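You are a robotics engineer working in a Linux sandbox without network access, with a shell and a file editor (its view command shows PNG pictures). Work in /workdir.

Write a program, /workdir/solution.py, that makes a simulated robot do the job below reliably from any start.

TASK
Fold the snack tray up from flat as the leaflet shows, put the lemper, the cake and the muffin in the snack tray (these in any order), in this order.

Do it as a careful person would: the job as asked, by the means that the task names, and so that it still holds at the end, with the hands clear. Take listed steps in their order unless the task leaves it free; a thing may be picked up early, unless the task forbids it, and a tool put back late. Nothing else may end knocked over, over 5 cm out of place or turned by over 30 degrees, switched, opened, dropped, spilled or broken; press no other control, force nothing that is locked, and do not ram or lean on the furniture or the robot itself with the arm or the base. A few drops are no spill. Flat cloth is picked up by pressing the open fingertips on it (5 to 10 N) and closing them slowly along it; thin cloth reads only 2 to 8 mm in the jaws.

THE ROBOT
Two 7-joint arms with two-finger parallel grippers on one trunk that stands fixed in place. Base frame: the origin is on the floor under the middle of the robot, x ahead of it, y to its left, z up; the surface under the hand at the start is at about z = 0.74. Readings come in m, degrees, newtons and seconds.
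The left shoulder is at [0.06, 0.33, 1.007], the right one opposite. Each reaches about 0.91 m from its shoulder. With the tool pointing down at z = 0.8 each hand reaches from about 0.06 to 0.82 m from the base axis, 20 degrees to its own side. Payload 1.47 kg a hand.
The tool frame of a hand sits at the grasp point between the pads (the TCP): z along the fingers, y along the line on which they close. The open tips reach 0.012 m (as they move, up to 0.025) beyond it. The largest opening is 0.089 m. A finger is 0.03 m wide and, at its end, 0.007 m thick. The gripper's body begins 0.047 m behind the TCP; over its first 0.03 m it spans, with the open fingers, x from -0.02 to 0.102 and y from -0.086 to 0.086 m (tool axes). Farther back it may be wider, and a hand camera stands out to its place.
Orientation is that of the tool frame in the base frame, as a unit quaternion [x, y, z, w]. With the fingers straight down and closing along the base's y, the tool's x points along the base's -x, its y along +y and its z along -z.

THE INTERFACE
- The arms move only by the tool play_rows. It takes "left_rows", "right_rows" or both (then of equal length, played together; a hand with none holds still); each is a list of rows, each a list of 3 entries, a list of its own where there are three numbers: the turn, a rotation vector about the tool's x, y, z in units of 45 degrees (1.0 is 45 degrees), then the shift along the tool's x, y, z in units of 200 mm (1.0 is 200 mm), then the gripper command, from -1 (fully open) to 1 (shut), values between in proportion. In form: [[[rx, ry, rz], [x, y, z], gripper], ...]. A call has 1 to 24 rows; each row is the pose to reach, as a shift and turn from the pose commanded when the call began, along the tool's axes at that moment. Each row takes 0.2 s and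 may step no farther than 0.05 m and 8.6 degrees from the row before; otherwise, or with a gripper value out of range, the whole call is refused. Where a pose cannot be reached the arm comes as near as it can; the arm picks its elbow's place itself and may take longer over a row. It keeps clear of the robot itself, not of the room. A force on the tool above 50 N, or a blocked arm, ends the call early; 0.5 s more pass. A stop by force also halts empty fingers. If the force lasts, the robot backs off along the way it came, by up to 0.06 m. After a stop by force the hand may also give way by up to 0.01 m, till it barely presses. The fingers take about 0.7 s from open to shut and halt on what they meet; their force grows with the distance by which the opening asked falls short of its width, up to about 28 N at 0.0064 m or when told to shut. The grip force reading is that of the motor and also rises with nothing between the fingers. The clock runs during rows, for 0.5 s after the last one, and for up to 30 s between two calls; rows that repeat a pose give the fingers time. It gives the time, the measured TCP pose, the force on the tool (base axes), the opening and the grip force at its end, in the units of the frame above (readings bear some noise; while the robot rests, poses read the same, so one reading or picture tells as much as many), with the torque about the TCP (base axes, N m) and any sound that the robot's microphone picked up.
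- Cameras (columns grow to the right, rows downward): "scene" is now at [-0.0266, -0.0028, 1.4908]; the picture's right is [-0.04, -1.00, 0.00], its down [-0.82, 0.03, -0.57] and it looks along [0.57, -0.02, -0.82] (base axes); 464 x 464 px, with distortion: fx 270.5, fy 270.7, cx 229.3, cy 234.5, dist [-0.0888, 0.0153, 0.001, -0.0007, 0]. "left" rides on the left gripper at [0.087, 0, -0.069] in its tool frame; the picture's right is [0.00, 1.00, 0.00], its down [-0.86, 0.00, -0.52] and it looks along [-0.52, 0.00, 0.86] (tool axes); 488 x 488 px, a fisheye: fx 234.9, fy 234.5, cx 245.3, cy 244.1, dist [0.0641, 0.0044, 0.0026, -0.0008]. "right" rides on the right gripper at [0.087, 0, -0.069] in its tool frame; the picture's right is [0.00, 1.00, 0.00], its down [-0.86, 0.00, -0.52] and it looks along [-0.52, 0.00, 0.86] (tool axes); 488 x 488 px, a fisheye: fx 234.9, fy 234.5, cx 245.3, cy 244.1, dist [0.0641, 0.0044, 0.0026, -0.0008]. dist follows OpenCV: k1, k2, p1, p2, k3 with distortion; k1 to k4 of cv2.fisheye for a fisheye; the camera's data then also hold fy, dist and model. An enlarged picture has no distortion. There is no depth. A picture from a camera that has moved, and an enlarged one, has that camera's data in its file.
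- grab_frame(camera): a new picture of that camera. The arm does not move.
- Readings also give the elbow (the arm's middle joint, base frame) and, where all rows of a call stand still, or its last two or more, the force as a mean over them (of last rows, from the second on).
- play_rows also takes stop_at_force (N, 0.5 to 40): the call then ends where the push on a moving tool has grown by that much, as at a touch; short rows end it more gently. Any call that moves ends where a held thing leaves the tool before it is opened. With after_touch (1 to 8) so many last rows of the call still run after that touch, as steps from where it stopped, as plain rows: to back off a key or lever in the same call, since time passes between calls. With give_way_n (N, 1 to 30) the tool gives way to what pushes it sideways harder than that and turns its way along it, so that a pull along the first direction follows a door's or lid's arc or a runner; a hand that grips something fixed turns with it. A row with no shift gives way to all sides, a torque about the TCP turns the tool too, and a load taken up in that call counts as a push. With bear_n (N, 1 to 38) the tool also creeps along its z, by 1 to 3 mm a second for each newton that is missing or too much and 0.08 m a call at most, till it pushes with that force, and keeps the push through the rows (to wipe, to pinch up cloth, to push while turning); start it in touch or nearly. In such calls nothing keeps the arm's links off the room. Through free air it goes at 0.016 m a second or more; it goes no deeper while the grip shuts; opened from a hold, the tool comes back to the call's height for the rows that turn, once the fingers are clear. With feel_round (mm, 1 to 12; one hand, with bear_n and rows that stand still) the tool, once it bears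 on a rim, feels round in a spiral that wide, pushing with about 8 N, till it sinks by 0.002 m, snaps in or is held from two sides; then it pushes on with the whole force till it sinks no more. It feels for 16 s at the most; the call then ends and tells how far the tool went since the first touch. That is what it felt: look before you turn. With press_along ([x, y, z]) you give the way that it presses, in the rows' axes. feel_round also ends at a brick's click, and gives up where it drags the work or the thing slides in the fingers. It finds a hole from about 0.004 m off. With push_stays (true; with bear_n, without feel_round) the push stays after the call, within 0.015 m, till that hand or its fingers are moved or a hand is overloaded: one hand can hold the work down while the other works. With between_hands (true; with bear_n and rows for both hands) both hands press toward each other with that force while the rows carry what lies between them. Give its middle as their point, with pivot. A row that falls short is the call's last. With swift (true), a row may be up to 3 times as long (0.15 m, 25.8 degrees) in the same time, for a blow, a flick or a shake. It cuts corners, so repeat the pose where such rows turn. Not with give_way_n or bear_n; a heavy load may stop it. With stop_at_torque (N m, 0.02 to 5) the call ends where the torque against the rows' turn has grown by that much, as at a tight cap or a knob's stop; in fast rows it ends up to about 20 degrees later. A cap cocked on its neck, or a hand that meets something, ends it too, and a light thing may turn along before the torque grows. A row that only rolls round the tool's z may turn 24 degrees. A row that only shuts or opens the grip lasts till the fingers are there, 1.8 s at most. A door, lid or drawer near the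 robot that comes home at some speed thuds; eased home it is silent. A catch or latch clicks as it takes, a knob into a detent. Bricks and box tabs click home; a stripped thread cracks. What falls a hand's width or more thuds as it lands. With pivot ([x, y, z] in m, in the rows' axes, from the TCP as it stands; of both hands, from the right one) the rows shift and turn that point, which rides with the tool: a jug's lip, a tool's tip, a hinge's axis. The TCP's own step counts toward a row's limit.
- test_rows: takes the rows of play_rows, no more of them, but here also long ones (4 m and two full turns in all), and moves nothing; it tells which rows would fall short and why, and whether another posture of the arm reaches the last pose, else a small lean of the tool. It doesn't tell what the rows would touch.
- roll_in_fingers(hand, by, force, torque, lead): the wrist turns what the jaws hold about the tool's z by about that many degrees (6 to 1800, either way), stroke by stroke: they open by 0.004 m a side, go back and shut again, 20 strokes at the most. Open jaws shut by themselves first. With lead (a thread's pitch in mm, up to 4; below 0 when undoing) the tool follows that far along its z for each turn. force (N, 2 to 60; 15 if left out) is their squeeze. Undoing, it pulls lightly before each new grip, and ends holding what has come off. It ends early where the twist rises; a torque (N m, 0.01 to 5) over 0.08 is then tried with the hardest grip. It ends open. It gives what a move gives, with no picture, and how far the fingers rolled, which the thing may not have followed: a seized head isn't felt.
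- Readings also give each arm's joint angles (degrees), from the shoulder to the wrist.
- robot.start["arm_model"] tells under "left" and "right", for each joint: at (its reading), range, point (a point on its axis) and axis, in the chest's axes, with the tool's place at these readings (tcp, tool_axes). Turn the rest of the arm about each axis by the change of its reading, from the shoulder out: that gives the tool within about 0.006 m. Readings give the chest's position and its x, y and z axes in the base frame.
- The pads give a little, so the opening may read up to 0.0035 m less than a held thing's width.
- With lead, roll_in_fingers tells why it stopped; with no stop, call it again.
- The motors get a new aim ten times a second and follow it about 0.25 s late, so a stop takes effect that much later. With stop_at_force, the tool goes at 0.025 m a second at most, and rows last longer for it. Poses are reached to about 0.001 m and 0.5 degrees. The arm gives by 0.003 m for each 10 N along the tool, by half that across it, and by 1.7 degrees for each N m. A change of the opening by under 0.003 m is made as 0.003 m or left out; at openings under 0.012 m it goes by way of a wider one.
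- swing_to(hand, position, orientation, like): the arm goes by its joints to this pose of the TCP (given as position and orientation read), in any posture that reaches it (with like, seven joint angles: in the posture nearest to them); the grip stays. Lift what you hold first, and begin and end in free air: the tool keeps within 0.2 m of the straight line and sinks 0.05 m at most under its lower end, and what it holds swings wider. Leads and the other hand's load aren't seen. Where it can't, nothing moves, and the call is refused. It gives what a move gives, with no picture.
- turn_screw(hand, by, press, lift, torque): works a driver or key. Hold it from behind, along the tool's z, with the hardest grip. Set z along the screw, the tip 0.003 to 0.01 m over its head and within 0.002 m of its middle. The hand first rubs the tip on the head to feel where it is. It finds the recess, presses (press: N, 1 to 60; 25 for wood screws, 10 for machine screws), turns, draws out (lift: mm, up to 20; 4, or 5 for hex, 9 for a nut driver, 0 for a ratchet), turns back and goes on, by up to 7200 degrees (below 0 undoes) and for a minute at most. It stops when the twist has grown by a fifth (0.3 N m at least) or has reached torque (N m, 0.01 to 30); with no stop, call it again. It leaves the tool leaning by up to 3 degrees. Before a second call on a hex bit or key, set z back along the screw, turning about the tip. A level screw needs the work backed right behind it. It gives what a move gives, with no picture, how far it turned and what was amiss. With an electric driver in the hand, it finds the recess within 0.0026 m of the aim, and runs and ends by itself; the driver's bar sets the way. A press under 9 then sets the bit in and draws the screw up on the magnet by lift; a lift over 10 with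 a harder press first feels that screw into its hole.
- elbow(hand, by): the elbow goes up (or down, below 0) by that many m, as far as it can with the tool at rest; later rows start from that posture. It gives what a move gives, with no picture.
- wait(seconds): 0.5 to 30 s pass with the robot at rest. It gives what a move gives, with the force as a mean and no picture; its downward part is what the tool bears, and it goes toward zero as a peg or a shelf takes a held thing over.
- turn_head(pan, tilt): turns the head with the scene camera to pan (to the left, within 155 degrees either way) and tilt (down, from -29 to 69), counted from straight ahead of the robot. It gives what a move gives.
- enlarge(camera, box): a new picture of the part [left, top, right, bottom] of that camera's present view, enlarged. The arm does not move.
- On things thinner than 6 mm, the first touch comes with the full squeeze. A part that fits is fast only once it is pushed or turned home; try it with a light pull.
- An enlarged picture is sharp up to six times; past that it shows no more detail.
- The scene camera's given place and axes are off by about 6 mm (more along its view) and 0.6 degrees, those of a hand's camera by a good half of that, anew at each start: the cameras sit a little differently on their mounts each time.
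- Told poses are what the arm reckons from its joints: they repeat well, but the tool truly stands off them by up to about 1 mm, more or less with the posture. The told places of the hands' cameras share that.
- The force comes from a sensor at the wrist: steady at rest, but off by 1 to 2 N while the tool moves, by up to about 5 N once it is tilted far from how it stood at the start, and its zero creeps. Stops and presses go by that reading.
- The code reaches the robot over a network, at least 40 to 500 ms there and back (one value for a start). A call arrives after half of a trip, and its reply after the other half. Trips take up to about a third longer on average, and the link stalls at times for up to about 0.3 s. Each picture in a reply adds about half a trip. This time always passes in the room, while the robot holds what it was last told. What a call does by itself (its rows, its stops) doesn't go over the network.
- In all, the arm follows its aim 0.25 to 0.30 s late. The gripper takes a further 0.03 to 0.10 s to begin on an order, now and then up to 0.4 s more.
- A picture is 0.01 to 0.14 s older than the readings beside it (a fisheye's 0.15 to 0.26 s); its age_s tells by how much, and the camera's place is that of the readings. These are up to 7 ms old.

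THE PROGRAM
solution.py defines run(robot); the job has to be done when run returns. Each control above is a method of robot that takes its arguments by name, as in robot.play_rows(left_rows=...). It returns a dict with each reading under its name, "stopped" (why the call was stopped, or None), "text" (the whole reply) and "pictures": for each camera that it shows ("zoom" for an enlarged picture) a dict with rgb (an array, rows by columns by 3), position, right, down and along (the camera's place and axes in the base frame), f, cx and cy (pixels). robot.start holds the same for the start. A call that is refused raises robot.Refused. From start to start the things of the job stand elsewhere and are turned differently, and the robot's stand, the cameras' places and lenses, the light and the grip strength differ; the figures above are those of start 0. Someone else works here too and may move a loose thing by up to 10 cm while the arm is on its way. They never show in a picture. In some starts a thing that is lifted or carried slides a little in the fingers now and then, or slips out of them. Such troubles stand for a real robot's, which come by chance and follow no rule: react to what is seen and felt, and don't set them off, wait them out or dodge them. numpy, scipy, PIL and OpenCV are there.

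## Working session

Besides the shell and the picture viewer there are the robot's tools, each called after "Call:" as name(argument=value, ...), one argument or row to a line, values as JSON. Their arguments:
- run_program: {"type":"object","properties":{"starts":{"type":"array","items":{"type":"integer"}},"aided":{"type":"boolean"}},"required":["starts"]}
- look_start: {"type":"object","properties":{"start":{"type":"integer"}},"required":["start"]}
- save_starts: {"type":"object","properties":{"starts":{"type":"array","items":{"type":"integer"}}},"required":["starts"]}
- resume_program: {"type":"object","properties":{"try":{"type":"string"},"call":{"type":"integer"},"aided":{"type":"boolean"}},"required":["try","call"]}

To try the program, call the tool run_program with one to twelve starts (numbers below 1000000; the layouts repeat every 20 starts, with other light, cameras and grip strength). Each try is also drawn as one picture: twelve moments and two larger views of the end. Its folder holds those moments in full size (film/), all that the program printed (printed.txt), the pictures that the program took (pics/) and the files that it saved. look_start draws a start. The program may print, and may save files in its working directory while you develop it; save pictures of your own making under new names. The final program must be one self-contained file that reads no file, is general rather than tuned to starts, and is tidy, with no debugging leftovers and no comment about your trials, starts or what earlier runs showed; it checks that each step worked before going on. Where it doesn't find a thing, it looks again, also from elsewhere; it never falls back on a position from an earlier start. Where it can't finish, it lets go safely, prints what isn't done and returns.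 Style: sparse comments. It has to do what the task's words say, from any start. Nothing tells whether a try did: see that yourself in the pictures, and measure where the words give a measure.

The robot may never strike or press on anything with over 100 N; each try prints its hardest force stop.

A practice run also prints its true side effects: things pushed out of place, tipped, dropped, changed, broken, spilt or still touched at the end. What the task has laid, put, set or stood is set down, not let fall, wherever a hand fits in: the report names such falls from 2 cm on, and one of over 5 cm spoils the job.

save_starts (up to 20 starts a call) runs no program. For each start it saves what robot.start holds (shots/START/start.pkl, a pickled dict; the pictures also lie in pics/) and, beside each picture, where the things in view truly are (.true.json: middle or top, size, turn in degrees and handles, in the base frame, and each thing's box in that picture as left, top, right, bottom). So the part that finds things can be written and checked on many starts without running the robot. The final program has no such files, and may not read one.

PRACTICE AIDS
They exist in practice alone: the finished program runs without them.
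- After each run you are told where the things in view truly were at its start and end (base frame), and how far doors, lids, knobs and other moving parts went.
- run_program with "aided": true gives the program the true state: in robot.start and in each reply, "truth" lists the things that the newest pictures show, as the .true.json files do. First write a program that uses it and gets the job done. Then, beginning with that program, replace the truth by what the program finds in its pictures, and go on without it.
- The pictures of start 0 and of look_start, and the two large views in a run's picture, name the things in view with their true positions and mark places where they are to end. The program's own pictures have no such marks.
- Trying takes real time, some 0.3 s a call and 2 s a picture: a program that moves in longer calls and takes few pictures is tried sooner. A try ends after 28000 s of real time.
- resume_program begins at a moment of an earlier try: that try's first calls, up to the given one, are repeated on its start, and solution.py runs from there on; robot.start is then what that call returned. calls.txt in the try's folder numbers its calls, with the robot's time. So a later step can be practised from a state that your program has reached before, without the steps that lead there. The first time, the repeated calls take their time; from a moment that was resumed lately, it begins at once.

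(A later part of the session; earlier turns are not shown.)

```bash
cd /workdir && cat src/e_tray.py src/f_fold.py
```

```text
# ---------------------------------------------------------------- finding and shifting the tray

def slack_of(angles):
    """The folded creases, each with how far its angle may be off."""
    return {crease: 4.0 if angle > 80 else 12.0 for crease, angle in angles.items() if angle}


class Tray:
    """What is known of the tray: its place, the angles of its creases and the room round it."""

    def __init__(self, arms):
        self.arms, self.angles, self.mounts, self.room = arms, {}, {}, None
        self.place = Place(0.5, 0.15, 90)

    def view(self, camera):
        return View(self.arms.picture(camera), self.mounts.get(camera))

    def settle(self, place):
        self.place, self.arms.middle = place, place.centre[1]

    def survey(self):
        """With the hands out of the way, find the tray and the free table in the head's picture."""
        arms = self.arms
        for hand in HANDS:
            spot = np.array([0.36, 0.52 * SIDE[hand], 1.02])
            if arms.aim[hand].p[2] < 0.95:
                arms.aside(hand)
                arms.move(hand, twisted(hand, spot, twist(hand, arms.aim[hand]), arms.aim[hand].width))
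            arms.swing(hand, twisted(hand, spot, -60 * SIDE[hand], 0))
        for pan, tilt in ((0, 55), (20, 55), (-20, 55), (0, 45), (0, 65)):
            arms.call('turn_head', pan=pan, tilt=tilt)
            view = self.view('scene')
            place, score = search_tray(view, Place(0.5, 0.15, 90), self.angles, (0.25, 0.35), range(-90, 90, 5))
            place, _, agreement = fit_tray([view], place, self.angles, {})
            if score > 1.0 and agreement > 0.5:
                break
        else:
            raise Trouble('the tray was not found')
        self.room = Room(view, place, self.angles)
        self.settle(place)
        if self.look('left', 0, 0, -place.u) > 0.04:
            raise Trouble('the tray was moved')
        self.room.shift = (self.place.centre - place.centre)[:2]

    def measure(self, *views):
        """Refine the place from the hands' views. Returns how far it changed."""
        before = self.place
        place, _, agreement = fit_tray(views, before, self.angles, slack_of(self.angles))
        if agreement < 0.7:
            guess = search_tray(views[0], before, self.angles, 0.13, range(-40, 41, 4))[0]
            other, _, better = fit_tray(views, guess, self.angles, slack_of(self.angles))
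            if better > agreement + 0.05:
                place, agreement = other, better
        if agreement < 0.45:
            raise Trouble('the tray does not look as it should')
        self.settle(place)
        return place.gap(before)

    def hover(self, hand, u, v, camera, height=130, width=0.0):
        point = self.place(u, v, height)
        return Pose(point, within_reach(hand, point, upright(camera)), width)

    def look(self, hand, u, v, camera, width=0.0, shapes=()):
        """Measure the tray from above a point of it. Of the given states of some creases, take on the one seen."""
        self.arms.travel(hand, self.hover(hand, u, v, camera, width=width))
        view = self.view(hand)
        if shapes:
            shapes = [{**self.angles, **shape} for shape in shapes]
            place, _, agreement = fit_tray([view], self.place, shapes[0], slack_of(shapes[0]))
            self.angles = best_shape(view, place if agreement > 0.7 else self.place, shapes)
        return self.measure(view)

    def calibrate(self):
        """Learn how the hand cameras sit from views of the flat blank from several sides."""
        arms, place, pictures = self.arms, self.place, []
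        for hand in HANDS:
            arms.aside(hand)
        for hand, cameras in (('right', (place.u, -place.v, -place.u)), ('left', (-place.u, -place.v, place.u))):
            for camera, height in zip(cameras, (150, 190, 130)):
                pose = shifted(self.hover(hand, 30 * SIDE[hand], 0, camera, height), -camera * 0.02)
                arms.move(hand, pose)
                pictures.append((hand, self.view(hand).pic))
            arms.aside(hand)
        place, mounts, agreement = fit_mounts(pictures, place)
        if agreement < 0.7:
            raise Trouble('the views of the blank do not agree')
        self.mounts.update(mounts)
        self.settle(place)


def notch_pose(place, hand, side, gap, height):
    """A hand's fingers in the notch between an ear and the end flap of the flat blank."""
    tip = place(SIDE[hand] * (163 + gap), SIDE[hand] * side * (70 + gap), height)
    R = upright(-place.u * SIDE[hand])
    return at_tip(tip, within_reach(hand, tip, R) if height > 60 else R, 0.014)


def cage_route(tray, goal):
    """The diagonal of the blank that the hands reach best, the route, and the hands' margin."""
    def route(side):
        grips = [(hand, (SIDE[hand] * 175, SIDE[hand] * side * 82)) for hand in HANDS]
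        return side, *tray.room.route(tray.place, goal, BLANK, grips)

    return max(route(1), route(-1), key=lambda plan: plan[2])


def drag_blank(tray, goal):
    """Draw the blank toward the goal under the left hand's fingertips."""
    arms, place = tray.arms, tray.place
    pose = at_tip(place(0, 0, CARD), upright(-place.u), 0.06)
    arms.travel('left', shifted(pose, UP * 0.014))
    arms.land('left', pose)
    way = goal.centre - place.centre
    end = shifted(arms.aim['left'], unit(way) * min(np.linalg.norm(way), 0.07))
    arms.bear('left', [arms.aim['left']] * 3 + steps(arms.aim['left'], [end], 0.01), 6)
    tray.settle(Place(*(place.centre + (end.p - pose.p) * 0.7)[:2], place.yaw))
    tray.look('left', 0, 0, -place.u)


def shift_blank(tray):
    """Slide the flat blank to a place with room for folding, caged by both hands in opposite notches."""
    arms = tray.arms
    goal = tray.room.better_place(tray.place, WHOLE_BLANK)
    if goal is None:
        return
    for _ in range(2):
        if cage_route(tray, goal)[2] < 0:
            drag_blank(tray, goal)
    side = cage_route(tray, goal)[0]
    for hand in HANDS:
        arms.travel(hand, notch_pose(tray.place, hand, side, 12, 90))
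    if tray.measure(*map(tray.view, HANDS)) > 0.02:
        raise Trouble('the blank was moved')
    for hand in HANDS:
        arms.move(hand, notch_pose(tray.place, hand, side, 12, 40), notch_pose(tray.place, hand, side, 12, 14), step=0.02)
        arms.land(hand, notch_pose(tray.place, hand, side, 12, 0))
    way = [(tray.place, 8), (tray.place, 4)] + [(place, 1) for place in cage_route(tray, goal)[1]] + [(goal, 8)] * 2
    arms.play({hand: [notch_pose(place, hand, side, gap, (arms.tip(hand)[2] - TABLE) / MM) for place, gap in way]
               for hand in HANDS}, bear_n=3)
    arms.play({hand: steps(arms.aim[hand], [notch_pose(goal, hand, side, 8, 90)]) for hand in HANDS})
    tray.settle(goal)
    tray.measure(*map(tray.view, HANDS))


def slide_tray(tray, needs):
    """Take the tray by its finished right end and slide it to a place that suits the next work."""
    arms = tray.arms
    if tray.room.better_place(tray.place, needs) is None:
        return
    tray.survey()
    goal = tray.room.better_place(tray.place, needs)
    if goal is None:
        return

    def grip(place, height, width):
        tip = place(-95, 0, height)
        return at_tip(tip, within_reach('right', tip, upright(place.v)), width)

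    arms.aside('left')
    arms.travel('right', grip(tray.place, 70, 0.035))
    if tray.measure(tray.view('right')) > 0.012 or arms.move(
            'right', grip(tray.place, 65, 0.035), grip(tray.place, 28, 0.035), step=0.005, stop_at_force=3):
        raise Trouble("the hand did not get round the tray's end")
    arms.move('right', *[grip(tray.place, 28, width) for width in (0.022, 0.012, 0.006, 0.006)])
    outline = area([(-100, -58), (-100, 58), (200 if needs is LAST_END else 100, 58), (200 if needs is LAST_END else 100, -58)])
    route = tray.room.route(tray.place, goal, outline, [('right', (-95, 0))])[0]
    arms.play({'right': [grip(place, 28, 0.006) for place in route[1::2] + [goal] * 2]})
    arms.move('right', *[grip(goal, 28, 0.035)] * 3)
    tray.settle(goal)
    tray.look('right', -40, 0, goal.v, 0.035)
# ---------------------------------------------------------------- folding

class Hinge:
    """One hand at a crease. Points are (a, z): millimetres outward from the crease and above it."""

    def __init__(self, arms, hand, origin, out, camera):
        self.arms, self.hand, self.origin, self.out, self.camera = arms, hand, origin, out, camera
        self.sign = np.sign(upright(camera)[:, 1] @ out)

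    def pose(self, point, lean, width, offset, across=0):
        """Puts the fingertips' point that lies `offset` outward from their middle at `point`."""
        R = leaning(upright(self.camera), self.out, lean)
        tip = self.origin + (self.out * point[0] + UP * point[1] + self.camera * across) * MM
        return at_tip(tip - R[:, 1] * self.sign * offset * MM, R, width * MM)

    def outer_pad(self, point, lean, width):
        return self.pose(point, lean, width, width / 2)

    def inner_pad(self, point, lean, width, across):
        return self.pose(point, lean, width, -width / 2, across)

    def knuckle(self, point, lean, width=0, across=0):
        """The back of the inner finger's tip."""
        return self.pose(point, lean, width, -width / 2 - 7, across)

    def pad_at(self, side):
        """Where the outer (1) or the inner (-1) pad's tip is."""
        pose = self.arms.pose(self.hand)
        d = self.arms.tip(self.hand) + pose.R[:, 1] * self.sign * side * pose.width / 2 - self.origin
        return np.array([d @ self.out, d[2]]) / MM

    def lift_edge(self, start, width, force, turns):
        """Press on a flat panel's edge and carry it up round the crease, so that it stays ajar."""
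        arms, hand, lean = self.arms, self.hand, 7
        arms.travel(hand, self.outer_pad((start, 13), lean, width))
        arms.land(hand, self.outer_pad((start, -1.5), lean, width))
        arms.move(hand, self.outer_pad((43, self.pad_at(1)[1] - 0.3), lean, width), step=0.0015)
        arms.bear(hand, [arms.aim[hand]] * 4, min(force, 11), -self.out)
        sideways = np.cross(UP, self.out)
        for turn in turns:
            radius, angle = np.linalg.norm(self.pad_at(1)), bearing(self.pad_at(1))
            if not 40 < radius < 52:
                raise Trouble("the finger lost the card's edge")
            tilt = 2 if turn >= 8 and force > 10 else 0
            rows = [self.outer_pad(polar(radius, angle + turn * k), lean + tilt * k, width) for k in np.arange(1, 6) / 5]
            ease = (arms.aim[hand].p - rows[0].p) @ sideways + np.clip(arms.force(hand) @ sideways / 1200, -0.004, 0.004)
            a, z = polar(1, angle + turn * 0.6)
            arms.bear(hand, [shifted(pose, sideways * ease) for pose in rows], force, -self.out * a - UP * z)
            lean += tilt
        arms.move(hand, self.outer_pad(self.pad_at(1) + (16, 8), lean, width), self.outer_pad((61, 30), lean, width), step=0.004)
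        arms.sync(hand)


class Hold:
    """One hand pressing the tray's floor to the table, braced against the push that is to come."""

    def __init__(self, tray, hand, point, camera, lean, force, brace):
        arms = self.arms = tray.arms
        self.hand, self.force, self.shift = hand, force, np.zeros(3)
        arms.aside(OTHER[hand])
        pose = at_tip(tray.place(*point, CARD), leaning(upright(camera), tray.place.u * SIDE[hand], lean))
        arms.travel(hand, shifted(pose, UP * (0.06 if tray.angles else 0.014)))
        arms.land(hand, shifted(pose, UP * 0.004))
        arms.bear(hand, [arms.aim[hand]] * 6, force)
        for _ in range(2):
            by = (arms.force(hand) - brace) * (1, 1, 0) / 1500
            if np.linalg.norm(by) > MM:
                self.slide(by)

    def slide(self, by):
        aim = self.arms.aim[self.hand]
        self.arms.bear(self.hand, steps(aim, [shifted(aim, by)], 0.004) + [shifted(aim, by)] * 2, self.force)
        self.shift += by

    def release(self):
        if np.linalg.norm(self.shift) > MM:
            self.slide(-self.shift)
        self.arms.rise(self.hand)


def confirm(moved):
    if moved > 0.012:
        raise Trouble('the tray was moved')


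def wall_at(side, angle):
    ear = -41 if angle > 45 else 0
    return {('wall', side): angle, ('ear', 1, side): ear, ('ear', -1, side): ear}


def end_at(end, *angles):
    return dict(zip((('outer', end), ('top', end), ('inner', end)), angles))


def fold_wall(tray, side):
    """Raise a long wall and bend it far over, so that it springs back to upright."""
    arms, hand = tray.arms, 'right' if side == NEAR else 'left'
    end, crease = SIDE[hand], ('wall', side)
    out = tray.place.v * side
    hold = Hold(tray, OTHER[hand], (-5 * end, -15 * side), -out, 27, 32, -out * 9.5)
    if crease in tray.angles:
        tray.look(hand, 60 * end, -10 * side, tray.place.u * end, shapes=[wall_at(side, a) for a in (0, 15, 30, 50, 70, 90)])
    confirm(tray.look(hand, 40 * end, 80 * side, tray.place.u * end, 0.035))
    place = tray.place

    def hinge_at(u):
        return Hinge(arms, hand, place(u * end, WALL_CREASE * side, CARD / 2), place.v * side, place.u * end)

    hinge = hinge_at(65)
    if not tray.angles.get(crease):
        tray.angles[crease] = 5
        hinge_at(15).lift_edge(54, 35, 16, (0, 4, 5, 5, 6, 8, 10, 12))
    else:
        arms.travel(hand, hinge.knuckle((60, 40), 20))
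    arms.move(hand, *[hinge.knuckle((60, 40), 20)] * 2)
    arms.move(hand, hinge.knuckle((56, 9), 20), step=0.01)
    arc = [(44, a, 20) for a in (12, 20, 30, 40, 50)] + [(40, a, 20) for a in range(60, 121, 10)]
    arms.move(hand, *[hinge.knuckle(polar(r, a), lean) for r, a, lean in arc + [(41, 130, 16), (42, 140, 12), (42, 150, 8)]],
              step=0.007)
    for force in (16, 24, 28):
        inward = hinge.out * np.clip(-33 - hinge.pad_at(1)[0], -4, 4) * MM
        arms.bear(hand, [shifted(arms.aim[hand], inward)] * 5, force)
    arms.move(hand, *[hinge.knuckle(polar(38, a), 10) for a in range(160, 79, -10)],
              hinge.knuckle((15, 37), 15), hinge.knuckle((20, 80), 15))
    tray.look(hand, 80 * end, 20 * side, place.u * end, shapes=[wall_at(side, a) for a in (90, 78, 60, 40, 15, 0)])
    arms.aside(hand)
    hold.release()
    if tray.angles[crease] < 78:
        raise Trouble('the wall does not stand')


EAR_PATH = [(42, -20), (48, -5), (48, 10), (35, 24), (16, 31), (2, 36), (-7, 34), (-15, 27)]


def fold_ears(tray, hand):
    """Sweep both ears of one end inward with the shut fingers, far past square."""
    arms, end = tray.arms, SIDE[hand]
    out = tray.place.u * end
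    hold = Hold(tray, OTHER[hand], (-45 * end, 0), -out, 22, 28, out * 3)
    confirm(tray.look(hand, 110 * end, 0, out))
    place = tray.place
    for side in (NEAR, FAR):
        def peg(outward, inward, z=12):
            tip = place((EAR_CREASE + outward) * end, (WALL_CREASE - inward) * side, z)
            return at_tip(tip, within_reach(hand, tip, upright(place.u * end)))

        arms.travel(hand, peg(28, -58))
        arms.move(hand, *[peg(*point) for point in EAR_PATH], step=0.008)
        arms.move(hand, peg(2, 36), peg(16, 31), peg(36, 30), peg(36, 30, 70), step=0.015)
        tray.angles.update({('ear', end, side): 75, ('wall', side): 85})
    tray.look(hand, 110 * end, 0, out,
              shapes=[{('ear', end, NEAR): a, ('ear', end, FAR): b} for a in (75, -10, -41) for b in (75, -10, -41)])
    arms.aside(hand)
    hold.release()
    if min(tray.angles['ear', end, side] for side in (NEAR, FAR)) < 75:
        raise Trouble('an ear still stands out')


def roll_end(hinge):
    """Stand the end flap up, bend it over the ears and push its inner wall down. It ends between the fingers."""
    arms, hand = hinge.arms, hinge.hand
    arms.move(hand, hinge.knuckle(polar(116, 15), 20))
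    arms.move(hand, hinge.knuckle(polar(108, 4), 20), step=0.01)
    arc = [(95, 5), (90, 9)] + [(88, a) for a in range(16, 105, 8)]
    arms.move(hand, *[hinge.knuckle(polar(*point), 20) for point in arc], step=0.013)
    for point, *grip in (((-27, 82), 19, 28, 5), ((-33, 72), 17, 56, 15), ((-36, 62), 15, 56, 25), ((-37, 55), 15, 56, 31)):
        arms.move(hand, hinge.knuckle(point, *grip), step=0.004)
    for way in ((((-30, 46), 14, 52), ((-29, 42), 10, 32)), (((-30, 30), 5, 32), ((-31, 20), 0, 33), ((-31, 5), 0, 33))):
        arms.move(hand, *[hinge.inner_pad(*point, 31) for point in way], step=0.004)
    close_on_wall(hinge)


def close_on_wall(hinge):
    """Shut the fingers from the inside, rising a little so that the tabs clear the floor."""
    arms, hand = hinge.arms, hinge.hand
    if np.linalg.norm(arms.force(hand)) > 15:
        raise Trouble('the end flap jammed')
    arms.play({hand: [hinge.inner_pad((2 - width, 8.5 - width / 10), 0, width, 31) for width in (29, 25, 21, 17, 13, 13)]})
    arms.move(hand, *[hinge.inner_pad((-3.2, 7), 0, 0, 31)] * 2)
    if arms.pose(hand).width > 0.0125:
        raise Trouble('the inner wall did not come upright')


def lock_end(hinge):
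    """While one hand works the inner wall to and fro, the other presses the wall's top till both tabs click."""
    arms, hand, helper = hinge.arms, hinge.hand, OTHER[hinge.hand]
    R = leaning(upright(-hinge.camera), -hinge.camera, 27)
    over = hinge.origin + hinge.out * ((arms.pose(hand).p - hinge.origin) @ hinge.out)
    pose = at_tip(over - hinge.camera * 0.047 + UP * 0.06 - R[:, 0] * 0.015, R)
    arms.travel(helper, shifted(pose, UP * 0.02 - hinge.out * 0.06 - hinge.camera * 0.01), CLEAR + 0.01)
    arms.move(helper, pose, step=0.015)

    def press(force):
        ease = np.clip(arms.force(helper) * (1, 1, 0) / 1300, -0.004, 0.004)
        arms.bear(helper, [shifted(arms.aim[helper], ease)] * 4, force)

    press(8)
    for force in (12, 20, 28, 35):
        for width in (0.013, 0):
            if arms.clicks < 2:
                press(force)
            if arms.clicks < 2:
                arms.grip(hand, width, 3)
    press(20)
    arms.grip(hand, 0.035, 3)
    arms.aside(hand)
    arms.aside(helper)
    if arms.clicks < 2:
        raise Trouble('the tabs did not click home')


def fold_end(tray, hand):
    arms, end = tray.arms, SIDE[hand]
    out = tray.place.u * end
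    hold = Hold(tray, OTHER[hand], (-45 * end, 0), -out, 8 if ('outer', -end) in tray.angles else 22, 28, out * 3)
    confirm(tray.look(hand, 160 * end, 0, -tray.place.v * end, 0.03))
    place = tray.place

    def hinge_at(u):
        return Hinge(arms, hand, place(u * end, 0, CARD / 2), place.u * end, -place.v * end)

    hinge_at(150).lift_edge(57, 30, 8, (5, 6, 8, 12, 12, 10))
    arms.clicks = 0
    roll_end(hinge_at(END_CREASE))
    hold.release()
    lock_end(hinge_at(END_CREASE))
    tray.angles.update({crease: 89 for side in (NEAR, FAR) for crease in (('ear', end, side), ('wall', side))})
    tray.look(hand, 60 * end, 0, -place.v * end, 0.035, [end_at(end, a, a, a) for a in (90, 60, 30, 0)])
    if tray.angles['outer', end] < 90:
        raise Trouble('the end wall sprang open')
```

```bash
cd /workdir && cat src/g_snack.py src/h_fill.py src/i_run.py
```

```text
# ---------------------------------------------------------------- finding the snacks

def ring(a, b, corner, z):
    """A level outline with half sizes a and b and round corners."""
    ways = np.array([polar(1, deg) for deg in np.arange(7.5, 360, 15)])
    return np.c_[np.sign(ways) * (a - corner, b - corner) + ways * corner, np.full(len(ways), z)]


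def is_pink(blue, green, light):
    return (green < -0.16) & (blue < -0.3) & (light > -1.6)


def is_yellow(blue, green, light):
    return (blue < -0.68) & (green > 0.03) & (light > -1.3)


def is_leaf_or_band(blue, green, light):
    return (green > 0.04) & (light < -0.7) & (blue > -0.68) & (blue < 0.1) | (blue > 0.25)


# Millimetres. `shape` outlines the part that has the colours, which show gaps of up to twice `seam`.
Snack = namedtuple('Snack', 'length width squeeze colours seam shape')
SNACKS = {
    'cake': Snack(60, 30, 2.5, is_pink, 0, ring(30, 15, 1, 32)),
    'lemper': Snack(60, 38, 2.5, is_leaf_or_band, 4,
                    np.vstack([ring(26, 12, 4, 34), ring(30, 19, 6, 24), ring(30, 19, 6, 10), ring(26, 12, 4, 0)])),
    'muffin': Snack(44, 44, 4.0, is_yellow, 1,
                    np.vstack([ring(8, 8, 8, 36), ring(17, 17, 17, 32), ring(22, 22, 22, 24), ring(20, 20, 20, 20)])),
}
BOARD, TALLEST, RIM = 9, 36, 51
INSIDE = np.array([90.5, 55.0])
WAYS = np.array([polar(1, deg) for deg in range(0, 360, 15)]).T
Sighting = namedtuple('Sighting', 'place floor match')


def patches(view, snack, grid, level):
    """The outlines of the patches that have a snack's colours and about its size, and lie wholly in view."""
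    colour = view.sample(grid.xy, level)
    mask = snack.colours(*colour).astype(np.uint8)
    border = cv2.dilate((colour[2] < -4).astype(np.uint8), disc(4))
    for change, radius in ((cv2.MORPH_OPEN, 1), (cv2.MORPH_CLOSE, snack.seam), (cv2.MORPH_OPEN, 3)):
        mask = cv2.morphologyEx(mask, change, disc(radius))
    contours = cv2.findContours(mask, cv2.RETR_EXTERNAL, cv2.CHAIN_APPROX_NONE)[0]
    cells = [(c[:, 0, 1], c[:, 0, 0]) for c in contours if 400 < cv2.contourArea(c) < 7000]
    return [grid.xy[c] for c in cells if not border[c].any()]


def fit_snack(view, snack, patch, level, floor):
    """Where a snack that stands `floor` mm above the table would cover a patch, and how well."""
    middle = patch.mean(0)

    def place(x):
        return Place(*middle + x[:2] * MM, x[2])

    def outline(x):
        return view.cast(place(x).points(snack.shape + UP * floor), level)

    def misfit(x):
        return robust(((outline(x) @ WAYS).max(0) - (patch @ WAYS).max(0)) / MM - 0.5)

    shift = (middle - outline(np.zeros(3)).mean(0)) / MM
    x = min((np.r_[shift, yaw] for yaw in range(0, 180, 15)), key=lambda x: (misfit(x)**2).sum())
    x = least_squares(misfit, x, max_nfev=20).x
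    grid = Grid(middle, 0.08, MM)
    model, seen = grid.paint([outline(x)]), grid.paint([patch])
    return Sighting(place(x), floor, (model & seen).sum() / (model | seen).sum())


def in_tray(tray, place):
    return (np.abs(tray.place.local(place.centre)[:2]) < INSIDE).all()


def sight(tray, view, name, floor=None):
    """The best sighting of a snack in a view, or None. If not given, its floor is the board, the table or the tray."""
    snack, level = SNACKS[name], TABLE + ((floor or BOARD) + 24) * MM
    found = [(fit_snack(view, snack, patch, level, floor or BOARD), patch)
             for patch in patches(view, snack, Grid(view.position, 0.33, MM), level)]
    best, patch = max(found, key=lambda pair: pair[0].match, default=(None, None))
    if best is None or best.match < 0.55:
        return None
    if floor is None:
        around = best.place.points(ring(snack.length / 2 + 5, snack.width / 2 + 5, 15, 0))
        if in_tray(tray, best.place):
            return fit_snack(view, snack, patch, level, CARD)
        if is_table(*view.sample(around[None, :, :2])).mean() > 0.45:
            return fit_snack(view, snack, patch, level, 0)
    return best
# ---------------------------------------------------------------- filling

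LOOKOUTS = [(0.5, -0.15), (0.38, -0.28), (0.6, -0.28), (0.5, 0.05), (0.33, -0.05), (0.48, -0.45)]
GRASP_HEIGHT = 5
Grasp = namedtuple('Grasp', 'cost place span slack')


def footprint(name):
    snack = SNACKS[name]
    if snack.length == snack.width:
        return ring(*[snack.width / 2] * 3, 0)
    return rim_of(snack.length / 2, snack.width / 2)


def rim_of(a, b):
    corners = np.array([(a, b, 0), (-a, b, 0), (-a, -b, 0), (a, -b, 0), (a, b, 0)])
    return np.vstack([np.linspace(p, q, int(np.linalg.norm(q - p) / 5), endpoint=False) for p, q in zip(corners, corners[1:])])


def clearance(places, half, points):
    """For each row of x, y, yaw: millimetres between a box with these half sizes and the points."""
    dx, dy = np.moveaxis(points[None, :, :2] - places[:, None, :2], -1, 0) / MM
    cos, sin = np.cos(np.radians(places[:, 2:])), np.sin(np.radians(places[:, 2:]))
    return np.maximum(np.abs(dx * cos + dy * sin) - half[0], np.abs(dy * cos - dx * sin) - half[1]).min(1, initial=50)


class Filler:
    """The right hand at work on the snacks. A grasp's heading is that of the hand camera."""

    def __init__(self, tray):
        self.tray, self.arms, self.seen, self.tried = tray, tray.arms, {}, {name: [] for name in SNACKS}

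    def look(self):
        """Note the snacks in the hand's view. Returns the view and the fresh sightings."""
        view = self.tray.view('right')
        fresh = {name: sight(self.tray, view, name) for name in SNACKS}
        for name, new in fresh.items():
            old = self.seen.get(name)
            if new and (old is None or new.match > min(old.match, 0.85) - 0.05
                        or 0.015 < np.linalg.norm(new.place.centre - old.place.centre) < 0.13):
                self.seen[name] = new
        return view, fresh

    def look_in_tray(self):
        tray = self.tray
        camera = min((tray.place.u, tray.place.v, -tray.place.u, -tray.place.v),
                     key=lambda way: self.turning(np.array([[*tray.place.centre[:2], bearing(way)]]))[0])
        self.arms.travel('right', shifted(tray.hover('right', 0, 0, camera, 140, 0.06), -camera * 0.04))
        self.seen = {name: seen for name, seen in self.seen.items() if not in_tray(tray, seen.place)}
        tray.measure(self.look()[0])

    def search(self):
        """Look from one place after another till all snacks have been seen."""
        for x, y in LOOKOUTS:
            if len(self.seen) < len(SNACKS):
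                self.arms.travel('right', twisted('right', np.array([x, y, TABLE + 0.2]), 0, 0.06))
                self.look()

    def waiting(self):
        return [name for name in SNACKS if name not in self.seen or not in_tray(self.tray, self.seen[name].place)]

    def others(self, name):
        return np.vstack([np.zeros((0, 3))] + [seen.place.points(footprint(other))
                                               for other, seen in self.seen.items() if other != name])

    def walls(self):
        return self.tray.place.points(np.vstack([rim_of(*INSIDE), rim_of(END_CREASE + 2, WALL_CREASE + 2)]))

    def finger_room(self, name, places, span):
        return np.minimum(clearance(places, (15, span / 2 + 12), self.others(name)),
                          clearance(places, (15, span / 2 + 18), self.walls()))

    def turning(self, places):
        """A cost for turning the wrist far, or near to its limit."""
        away = places[:, :2] - SHOULDER['right'][:2]
        twists = wrapped(places[:, 2] - bearing(away.T))
        return (twists / 125) ** 6 + np.abs(twists - twist('right', self.arms.aim['right'])) / 300

    def best_grasp(self, name):
        snack, place, grasps = SNACKS[name], self.seen[name].place, []
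        if snack.length == snack.width:
            ways = [(yaw, 0, snack.width, 0) for yaw in range(0, 360, 15)]
        else:
            ways = [(place.yaw + turn, along, snack.width, abs(along) / 20) for turn in (0, 180) for along in (0, -10, 10)]
            ways += [(place.yaw + turn, 0, snack.length, 2) for turn in (90, 270)]
        for yaw, along, span, cost in ways:
            xyw = np.array([[*place(along, 0)[:2], yaw]])
            room = self.finger_room(name, xyw, span)[0]
            cost += 4 * lack(room - 2, 10) + self.turning(xyw)[0]
            cost += sum(abs(wrapped(2 * (yaw - tried))) < 50 for tried in self.tried[name])
            grasps.append(Grasp(cost, Place(*xyw[0]), span, np.clip(room / 2 + 1, 3.5, 7)))
        return min(grasps, key=lambda grasp: grasp.cost)

    def pose(self, place, height, width, lean):
        """The hand with its fingertips `height` mm above the table; `lean` is a turn in the place's axes."""
        return at_tip(place(0, 0, height), upright(place.u) @ lean, width * MM)

    def pick(self, name):
        """Close the fingers lightly on a snack. Returns the grasp, the hand's lean and the snack's middle in the grasp."""
        arms, snack = self.arms, SNACKS[name]
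        for count in range(5):
            aimed, grasp = self.seen[name], self.best_grasp(name)
            R = upright(grasp.place.u)
            lean = R.T @ within_reach('right', grasp.place.centre, R)
            wide = grasp.span + 2 * grasp.slack
            over = RIM + 8 if clearance(grasp.place.xyw[None], (40, 60), self.walls())[0] < 0 else BOARD + TALLEST + 10
            arms.travel('right', self.pose(grasp.place, over, wide, lean), CLEAR - 0.02)
            if self.look()[1][name] is None:
                del self.seen[name]
                raise Trouble(f'the {name} is not where it was')
            again = self.best_grasp(name)
            if again.span == grasp.span and again.place.gap(grasp.place) < 0.03 and np.linalg.norm(
                    again.place.centre - grasp.place.centre) < 0.006:
                break
        grasp, seen = again, self.seen[name]
        self.tried[name].append(grasp.place.yaw)
        wide, height = grasp.span + 2 * grasp.slack, seen.floor + GRASP_HEIGHT
        arms.move('right', *[self.pose(grasp.place, over, wide, lean)] * 2)
        way = steps(arms.aim['right'], [self.pose(grasp.place, seen.floor + TALLEST + 3, wide, lean)], 0.003)
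        way += steps(way[-1], [self.pose(grasp.place, seen.floor + TALLEST - 12, wide, lean)], 0.0012)
        way += steps(way[-1], [self.pose(grasp.place, height, wide, lean)], 0.0025)
        if arms.play({'right': way}, stop_at_force=2):
            raise Trouble(f'a finger met something beside the {name}')
        between = sight(self.tray, self.tray.view('right'), name, seen.floor)
        if between is None or np.linalg.norm(between.place.centre - seen.place.centre) > 0.012:
            raise Trouble(f'the {name} is not between the fingers')
        arms.move('right', *[self.pose(grasp.place, height, width, lean)
                             for width in [grasp.span + 3] * 2 + [grasp.span - snack.squeeze] * 4])
        return grasp, lean, grasp.place.local(seen.place.centre)[0]

    def holding(self, name, offset):
        """The hand's view, after checking that the snack is still between the fingers."""
        view, tip = self.tray.view('right'), self.arms.tip('right')
        held = sight(self.tray, view, name, (tip[2] - TABLE) / MM - GRASP_HEIGHT)
        if held is None or np.linalg.norm((held.place.centre - tip)[:2]) > 0.025 + abs(offset) * MM:
            return None
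        return view

    def best_spot(self, name, grasp, offset):
        """The hand's place for setting a snack down clear of the walls and of the other snacks."""
        snack, place = SNACKS[name], self.tray.place
        first = not any(other != 'muffin' and other not in self.waiting() for other in SNACKS)
        wish, crosswise = (-53, False) if name == 'muffin' else (-9, True) if first else (44, False)
        u, v, turn = np.stack(np.meshgrid(np.arange(-67, 68, 2), np.arange(-30, 31, 5), (0, 90, 180, 270))).reshape(3, -1)
        spots = np.c_[place.points(np.c_[u, v])[:, :2], place.yaw + turn]
        hands = np.c_[spread_out(spots, (-offset, 0))[:, 0], spots[:, 2]]
        half = (snack.length + snack.width - grasp.span) / 2, grasp.span / 2
        room = np.minimum(clearance(spots, half, np.vstack([self.others(name), self.walls()])),
                          self.finger_room(name, hands, grasp.span) - 2)
        cost = 8 * lack(room, 6) + np.hypot(u - wish, v) / 25 + self.turning(hands)
        cost += 1.5 * (((turn % 180 == 90) == (grasp.span == snack.width)) != crosswise)
        return Place(*hands[cost.argmin()])

    def set_down(self, place, floor, grasp, lean):
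        """Lower the held snack till it stands, and let go. False if it met something higher up."""
        arms, width = self.arms, self.arms.aim['right'].width / MM
        way = steps(arms.aim['right'], [self.pose(place, floor + GRASP_HEIGHT + 12, width, lean)], 0.002)
        way += steps(way[-1], [self.pose(place, floor + GRASP_HEIGHT - 2, width, lean)], 0.001)
        arms.play({'right': way}, stop_at_force=2)
        height = (arms.tip('right')[2] - TABLE) / MM
        if height > floor + GRASP_HEIGHT + 22:
            return False
        arms.move('right', *[self.pose(place, height, grasp.span + 7, lean)] * 4)
        arms.move('right', self.pose(place, RIM + 10, grasp.span + 7, lean), step=0.008)
        return True

    def transfer(self, name):
        arms, tray = self.arms, self.tray
        grasp, lean, offset = self.pick(name)
        floor, width = self.seen.pop(name).floor, arms.aim['right'].width / MM

        def carry(place):
            arms.move('right', self.pose(place, RIM + GRASP_HEIGHT + 16, width, lean), step=0.012)

        try:
            arms.move('right', self.pose(grasp.place, floor + GRASP_HEIGHT + 10, width, lean), step=0.003)
            carry(grasp.place)
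            for _ in range(3):
                if self.holding(name, offset) is None:
                    raise Trouble(f'the {name} slipped out of the fingers')
                carry(self.best_spot(name, grasp, offset))
                view = self.holding(name, offset)
                if view:
                    tray.measure(view)
                    spot = self.best_spot(name, grasp, offset)
                    carry(spot)
                    if self.set_down(spot, CARD, grasp, lean):
                        self.tried[name].clear()
                        return
                    carry(spot)
            raise Trouble(f'the {name} found no room in the tray')
        except Trouble:
            if self.holding(name, offset):
                carry(Place(*arms.tip('right')[:2], bearing(arms.aim['right'].R[:, 0])))
                carry(grasp.place)
                self.set_down(grasp.place, floor, grasp, lean)
            raise

    def fill(self):
        """Bring the snacks over one by one, the one that is easiest to grasp first."""
        self.arms.aside('left')
        self.look_in_tray()
        for _ in range(10):
            self.search()
            found = [name for name in self.waiting() if name in self.seen]
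            if not found:
                break
            try:
                self.transfer(min(found, key=lambda name: self.best_grasp(name).cost + 0.7 * found.index(name)))
            except Trouble as trouble:
                print(f'Trying again: {trouble}.')
                self.arms.back_off()
                self.seen.clear()
            self.look_in_tray()
        if self.waiting():
            raise Trouble('not in the tray: ' + ', '.join(self.waiting()))
# ---------------------------------------------------------------- the job

def prepare(tray):
    """Find the tray; while it is flat, bring it where there is room and learn the cameras' mounts on it."""
    tray.survey()
    if not tray.angles:
        shift_blank(tray)
        if not tray.mounts:
            tray.calibrate()


def last_end(tray):
    if ('outer', 1) not in tray.angles:
        slide_tray(tray, LAST_END)
    fold_end(tray, 'left')


def fill(tray):
    slide_tray(tray, FILLING)
    Filler(tray).fill()


JOB = [
    ('the near wall', lambda tray: fold_wall(tray, NEAR)),
    ('the far wall', lambda tray: fold_wall(tray, FAR)),
    ('the left ears', lambda tray: fold_ears(tray, 'left')),
    ('the right ears', lambda tray: fold_ears(tray, 'right')),
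    ('the right end', lambda tray: fold_end(tray, 'right')),
    ('the left end', last_end),
    ('the snacks', fill),
]


def work(tray, job, located=False):
    """Do the steps in order, each with a few tries. Returns the names of those that are not done."""
    for number, (name, step) in enumerate(job):
        for _ in range(4):
            try:
                if not located:
                    tray.arms.back_off()
                    prepare(tray)
                    located = True
                step(tray)
                break
            except Trouble as trouble:
                print(f'Trouble with {name}: {trouble}.')
                located = False
        else:
            return [name for name, _ in job[number:]]
    return []


def run(robot):
    arms = Arms(robot)
    undone = work(Tray(arms), JOB)
    try:
        arms.back_off()
        for hand in HANDS:
            arms.aside(hand)
    except Trouble as trouble:
        print(f'The hands could not withdraw: {trouble}.')
    print('Not done: ' + ', '.join(undone) + '.' if undone else 'The tray is folded and the snacks are in it.')
```

```bash
cd /workdir && cat src/z_dev.py tr.sh build.sh e.py ed.py; ls; ls runs | tail -8
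```

```text
# ---- development hooks (not part of the program)
import time as _time
from PIL import Image as _Image
np.set_printoptions(suppress=True, precision=4, linewidth=200)
_log = open('trace.txt', 'w')
_T = {}
_n = [0]
def _note(reply):
    tr = reply.get('truth')
    if tr:
        for t in (tr['things'] if isinstance(tr, dict) else tr): _T[t['name']] = t
def _true_place():
    T = _T['snack tray']; yaw = T['yaw']
    if np.sin(np.radians(yaw)) < 0: yaw += 180
    return Place(*T['centre'][:2], yaw % 360)
def _true_angles():
    if 'snack tray' not in _T: return {}
    flip = np.sin(np.radians(_T['snack tray']['yaw'])) < 0
    s = -1 if flip else 1; out = {}
    g = lambda n: _T.get('snack tray ' + n, {}).get('now', 0)
    for side, n in ((s, 'back'), (-s, 'front')):
        out['wall', side] = g(n + ' wall')
        for end, e in ((s, 'right'), (-s, 'left')): out['ear', end, side] = g(f'{e} {n} ear')
    for end, e in ((s, 'right'), (-s, 'left')):
        out['outer', end], out['top', end], out['inner', end] = g(e + ' outer wall'), g(e + ' wall top'), g(e + ' inner wall')
    return out
def _fmt(a):
    f = lambda *ks: '/'.join(f'{a.get(k, 0):.0f}' for k in ks)
    return (f"W {f(('wall', 1), ('wall', -1))} L {f(('ear', 1, 1), ('ear', 1, -1))} {f(('outer', 1), ('top', 1), ('inner', 1))}"
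            f" R {f(('ear', -1, 1), ('ear', -1, -1))} {f(('outer', -1), ('top', -1), ('inner', -1))}")
def _state():
    if 'snack tray' not in _T: return ''
    return f"{_true_place().xyw} tilt {_T['snack tray']['tilt']} {_fmt(_true_angles())}"
def log(*a):
    print(*a, file=_log, flush=True)
_call = Arms.call
def _traced(self, name, **kw):
    import sys
    f = sys._getframe(1); chain = []
    while f and f.f_code.co_name != 'run' and len(chain) < 12:
        if f.f_code.co_name not in ('play', 'move', 'attempt', 'picture', '_measure', '<listcomp>', '<lambda>'): chain.append(f.f_code.co_name)
        f = f.f_back
    if not _T: _note(self.robot.start)
    try: r = _call(self, name, **kw)
    except Trouble as e:
        log('REFUSED', name, chain, e); raise
    _note(r); _n[0] += 1
    if name in ('wait', 'grab_frame'): return r
    hands = [h for h in HANDS if h + '_rows' in kw or kw.get('hand') == h]
    R = self.reading; s = f"#{_n[0]} {R['time_s']} {'.'.join(chain[::-1])}"
    for h in hands:
        tip = self.tip(h); loc = _true_place().local(tip) if 'snack tray' in _T else (tip - (0, 0, TABLE)) * 1000
        s += f" {h[0].upper()} {np.round(loc, 1)} w{R[h + '_gripper_width'] * 1000:.1f} g{R[h + '_grip_force']} F{R[h + '_force']} q{np.round(R[h + '_joint angles']).astype(int).tolist()}"
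    s += ' | ' + _state()
    if r.get('heard'): s += ' HEARD ' + str(r['heard'])
    if r['stopped']: s += ' STOP ' + r['stopped'][11:75]
    s += ''.join(' SHORT ' + l[50:170] for l in r['text'].split('\n') if 'out of reach' in l)
    log(s); return r
Arms.call = _traced
def _draw(view, place, angles):
    im = view.pic['rgb'].copy()
    for c in panels(angles):
        n = len(c) // 2; P = place.points((c[:n] + c[n:]) / 2)
        P = np.vstack([np.linspace(P[i], P[(i + 1) % n], 8) for i in range(n)])
        q = view.pixels(P); q = q[q[:, 0] > -90]
        if len(q): cv2.polylines(im, [np.round(q * 16).astype(np.int32)], False, (255, 0, 0), 1, cv2.LINE_AA, 4)
    return im
def _err(place):
    if 'snack tray' not in _T: return str(place.xyw)
    t = _true_place(); return f"err {np.round(t.local(place.centre)[:2], 1)} {place.yaw - t.yaw:.1f}"
_fit = fit_tray
def fit_tray(views, place, angles, slack):
    out = _fit(views, place, angles, slack)
    log(f"  FIT @{_n[0]} {_err(out[0])} agree {out[2]:.2f} moved {out[0].gap(place) * 1000:.1f} seen {_fmt(out[1])} | {_state()}")
    _Image.fromarray(np.hstack([_draw(v, out[0], out[1]) for v in views])).save(f'fit_{_n[0]:03d}.jpg')
    return out
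_fitm = fit_mounts
def fit_mounts(pictures, place):
    out = _fitm(pictures, place); log(f"  MOUNTS {_err(out[0])} {out[0].xyw} agree {out[2]:.2f}", {k: v.round(2).tolist() for k, v in out[1].items()}); return out
def resumed(robot, mounts={}):
    _note(robot.start); arms = Arms(robot); tray = Tray(arms); tray.settle(_true_place())
    for h in HANDS:
        if arms.aim[h].width < 0.003: arms.aim[h] = arms.aim[h]._replace(width=0.0)
    tray.angles = {k: v for k, v in _true_angles().items() if abs(v) > 5}
    tray.mounts.update({k: np.array(v) for k, v in mounts.items()})
    return arms, tray
def _food():
    return ' '.join(f"{n[:3]}{np.round(np.array(_T[n]['centre']) * 1000 - (0, 0, 740)).astype(int).tolist()}y{_T[n]['yaw']:.0f}t{_T[n]['tilt']}" for n in SNACKS if n in _T)
_state0 = _state
_filling = [False]
def _state():
    return _food() if _filling[0] else _state0()
_fill0 = Filler.fill
def _fill(self):
    _filling[0] = True; return _fill0(self)
Filler.fill = _fill
_sight = sight
_drawn = {}
def sight(tray, view, name, floor=None):
    out = _sight(tray, view, name, floor)
    if out is None:
        if floor is not None: log(f'  SIGHT @{_n[0]} {name} none')
        return out
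    s = f'  SIGHT @{_n[0]} {name[:3]} f{out.floor:.0f} m{out.match:.2f}'
    if name in _T:
        t = _T[name]; e = (out.place.centre - t['centre'])[:2] * 1000
        s += f" err {np.round(e, 1)} {0 if name == 'muffin' else (out.place.yaw - t['yaw'] - (90 if name == 'lemper' else 0) + 90) % 180 - 90:.0f}"
    else: s += f' {out.place.xyw}'
    if floor is not None:
        R = tray.arms.pose('right').R; s += f" inhand {np.round(((out.place.centre - tray.arms.tip('right')) * (1, 1, 0)) @ R[:, :2] * 1000, 1)}"
    log(s)
    if _drawn.get('n') != _n[0]: _drawn.update(n=_n[0], im=view.pic['rgb'].copy())
    q = view.pixels(out.place.points(SNACKS[name].shape + UP * out.floor)); q = q[q[:, 0] > -90]
    if len(q): cv2.polylines(_drawn['im'], [cv2.convexHull(np.round(q * 16).astype(np.int32))], True, (255, 0, 0), 1, cv2.LINE_AA, 4)
    _Image.fromarray(_drawn['im']).save(f'see_{_n[0]:03d}.jpg')
    return out
_shape = best_shape
def best_shape(view, place, shapes):
    grid = Grid(place.centre, 0.27, 1.5 * MM); seen = card_map(view, grid)
    sc = np.array([(seen * grid.paint(outlines(view, place, shape))).sum() for shape in shapes])
    log(f'  SHAPE @{_n[0]} {(sc - sc.max()).astype(int).tolist()}'); return _shape(view, place, shapes)
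import builtins as _b; _print = _b.print
def print(*a, **k):
    _print(*a, **k)
    if not k: log('  PRINT', *a)
#!/bin/bash
# tr.sh RUN [from [to]] : compact trace
f=$(ls -d /workdir/runs/$1*/ | head -1)trace.txt
awk -v a=${2:-0} -v b=${3:-99999} '/^#/{n=substr($1,2)+0} n>=a && n<=b' $f | sed -E 's/ tilt 0//; s/\[ +/[/g; s/ +\]/]/g; s/  +/ /g; s/STOP row [0-9]+ \([a-z]+ hand\): the force on the tool changed.*/TOUCH/; s/STOP row [0-9]+ \([a-z]+ hand\): the held thing.*/LEFT/; s/-0([\/ ])/0\1/g; s/fold_//; s/, /,/g; s/ g[0-9.]+ F/ F/g'
#!/bin/bash
# usage: build.sh [dev [extra.py]]
cd /workdir
python3 - "$@" <<'P'
import sys,glob
parts=[open(f).read().strip('\n') for f in sorted(glob.glob('src/[a-y]_*.py'))]
s='\n\n\n'.join(parts)+'\n'
if len(sys.argv)>1: s+=open('src/z_dev.py').read()
for f in sys.argv[2:]: s+='\n'+open(f).read()
open('solution.py','w').write(s); compile(s,'solution.py','exec')
P
def run(robot):
    arms,tray=resumed(robot); tray.calibrated=True
    tray.survey()
    print(work(tray, JOB[-1:], True))
def sub(f,a,b,n=1):
    f='/workdir/src/'+f; s=open(f).read(); assert a in s,(f,a); open(f,'w').write(s.replace(a,b,n))
build.sh
e.py
ed.py
full.py
kin.py
lib.py
mont.py
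pics
runs
shots
solution.py
src
start0
t.py
t2.py
tools.py
tr.sh
v
vt.py
047_start13
048_start13
049_start13
050_start13
051_start18
052_start1
052_start10
052_start5
```

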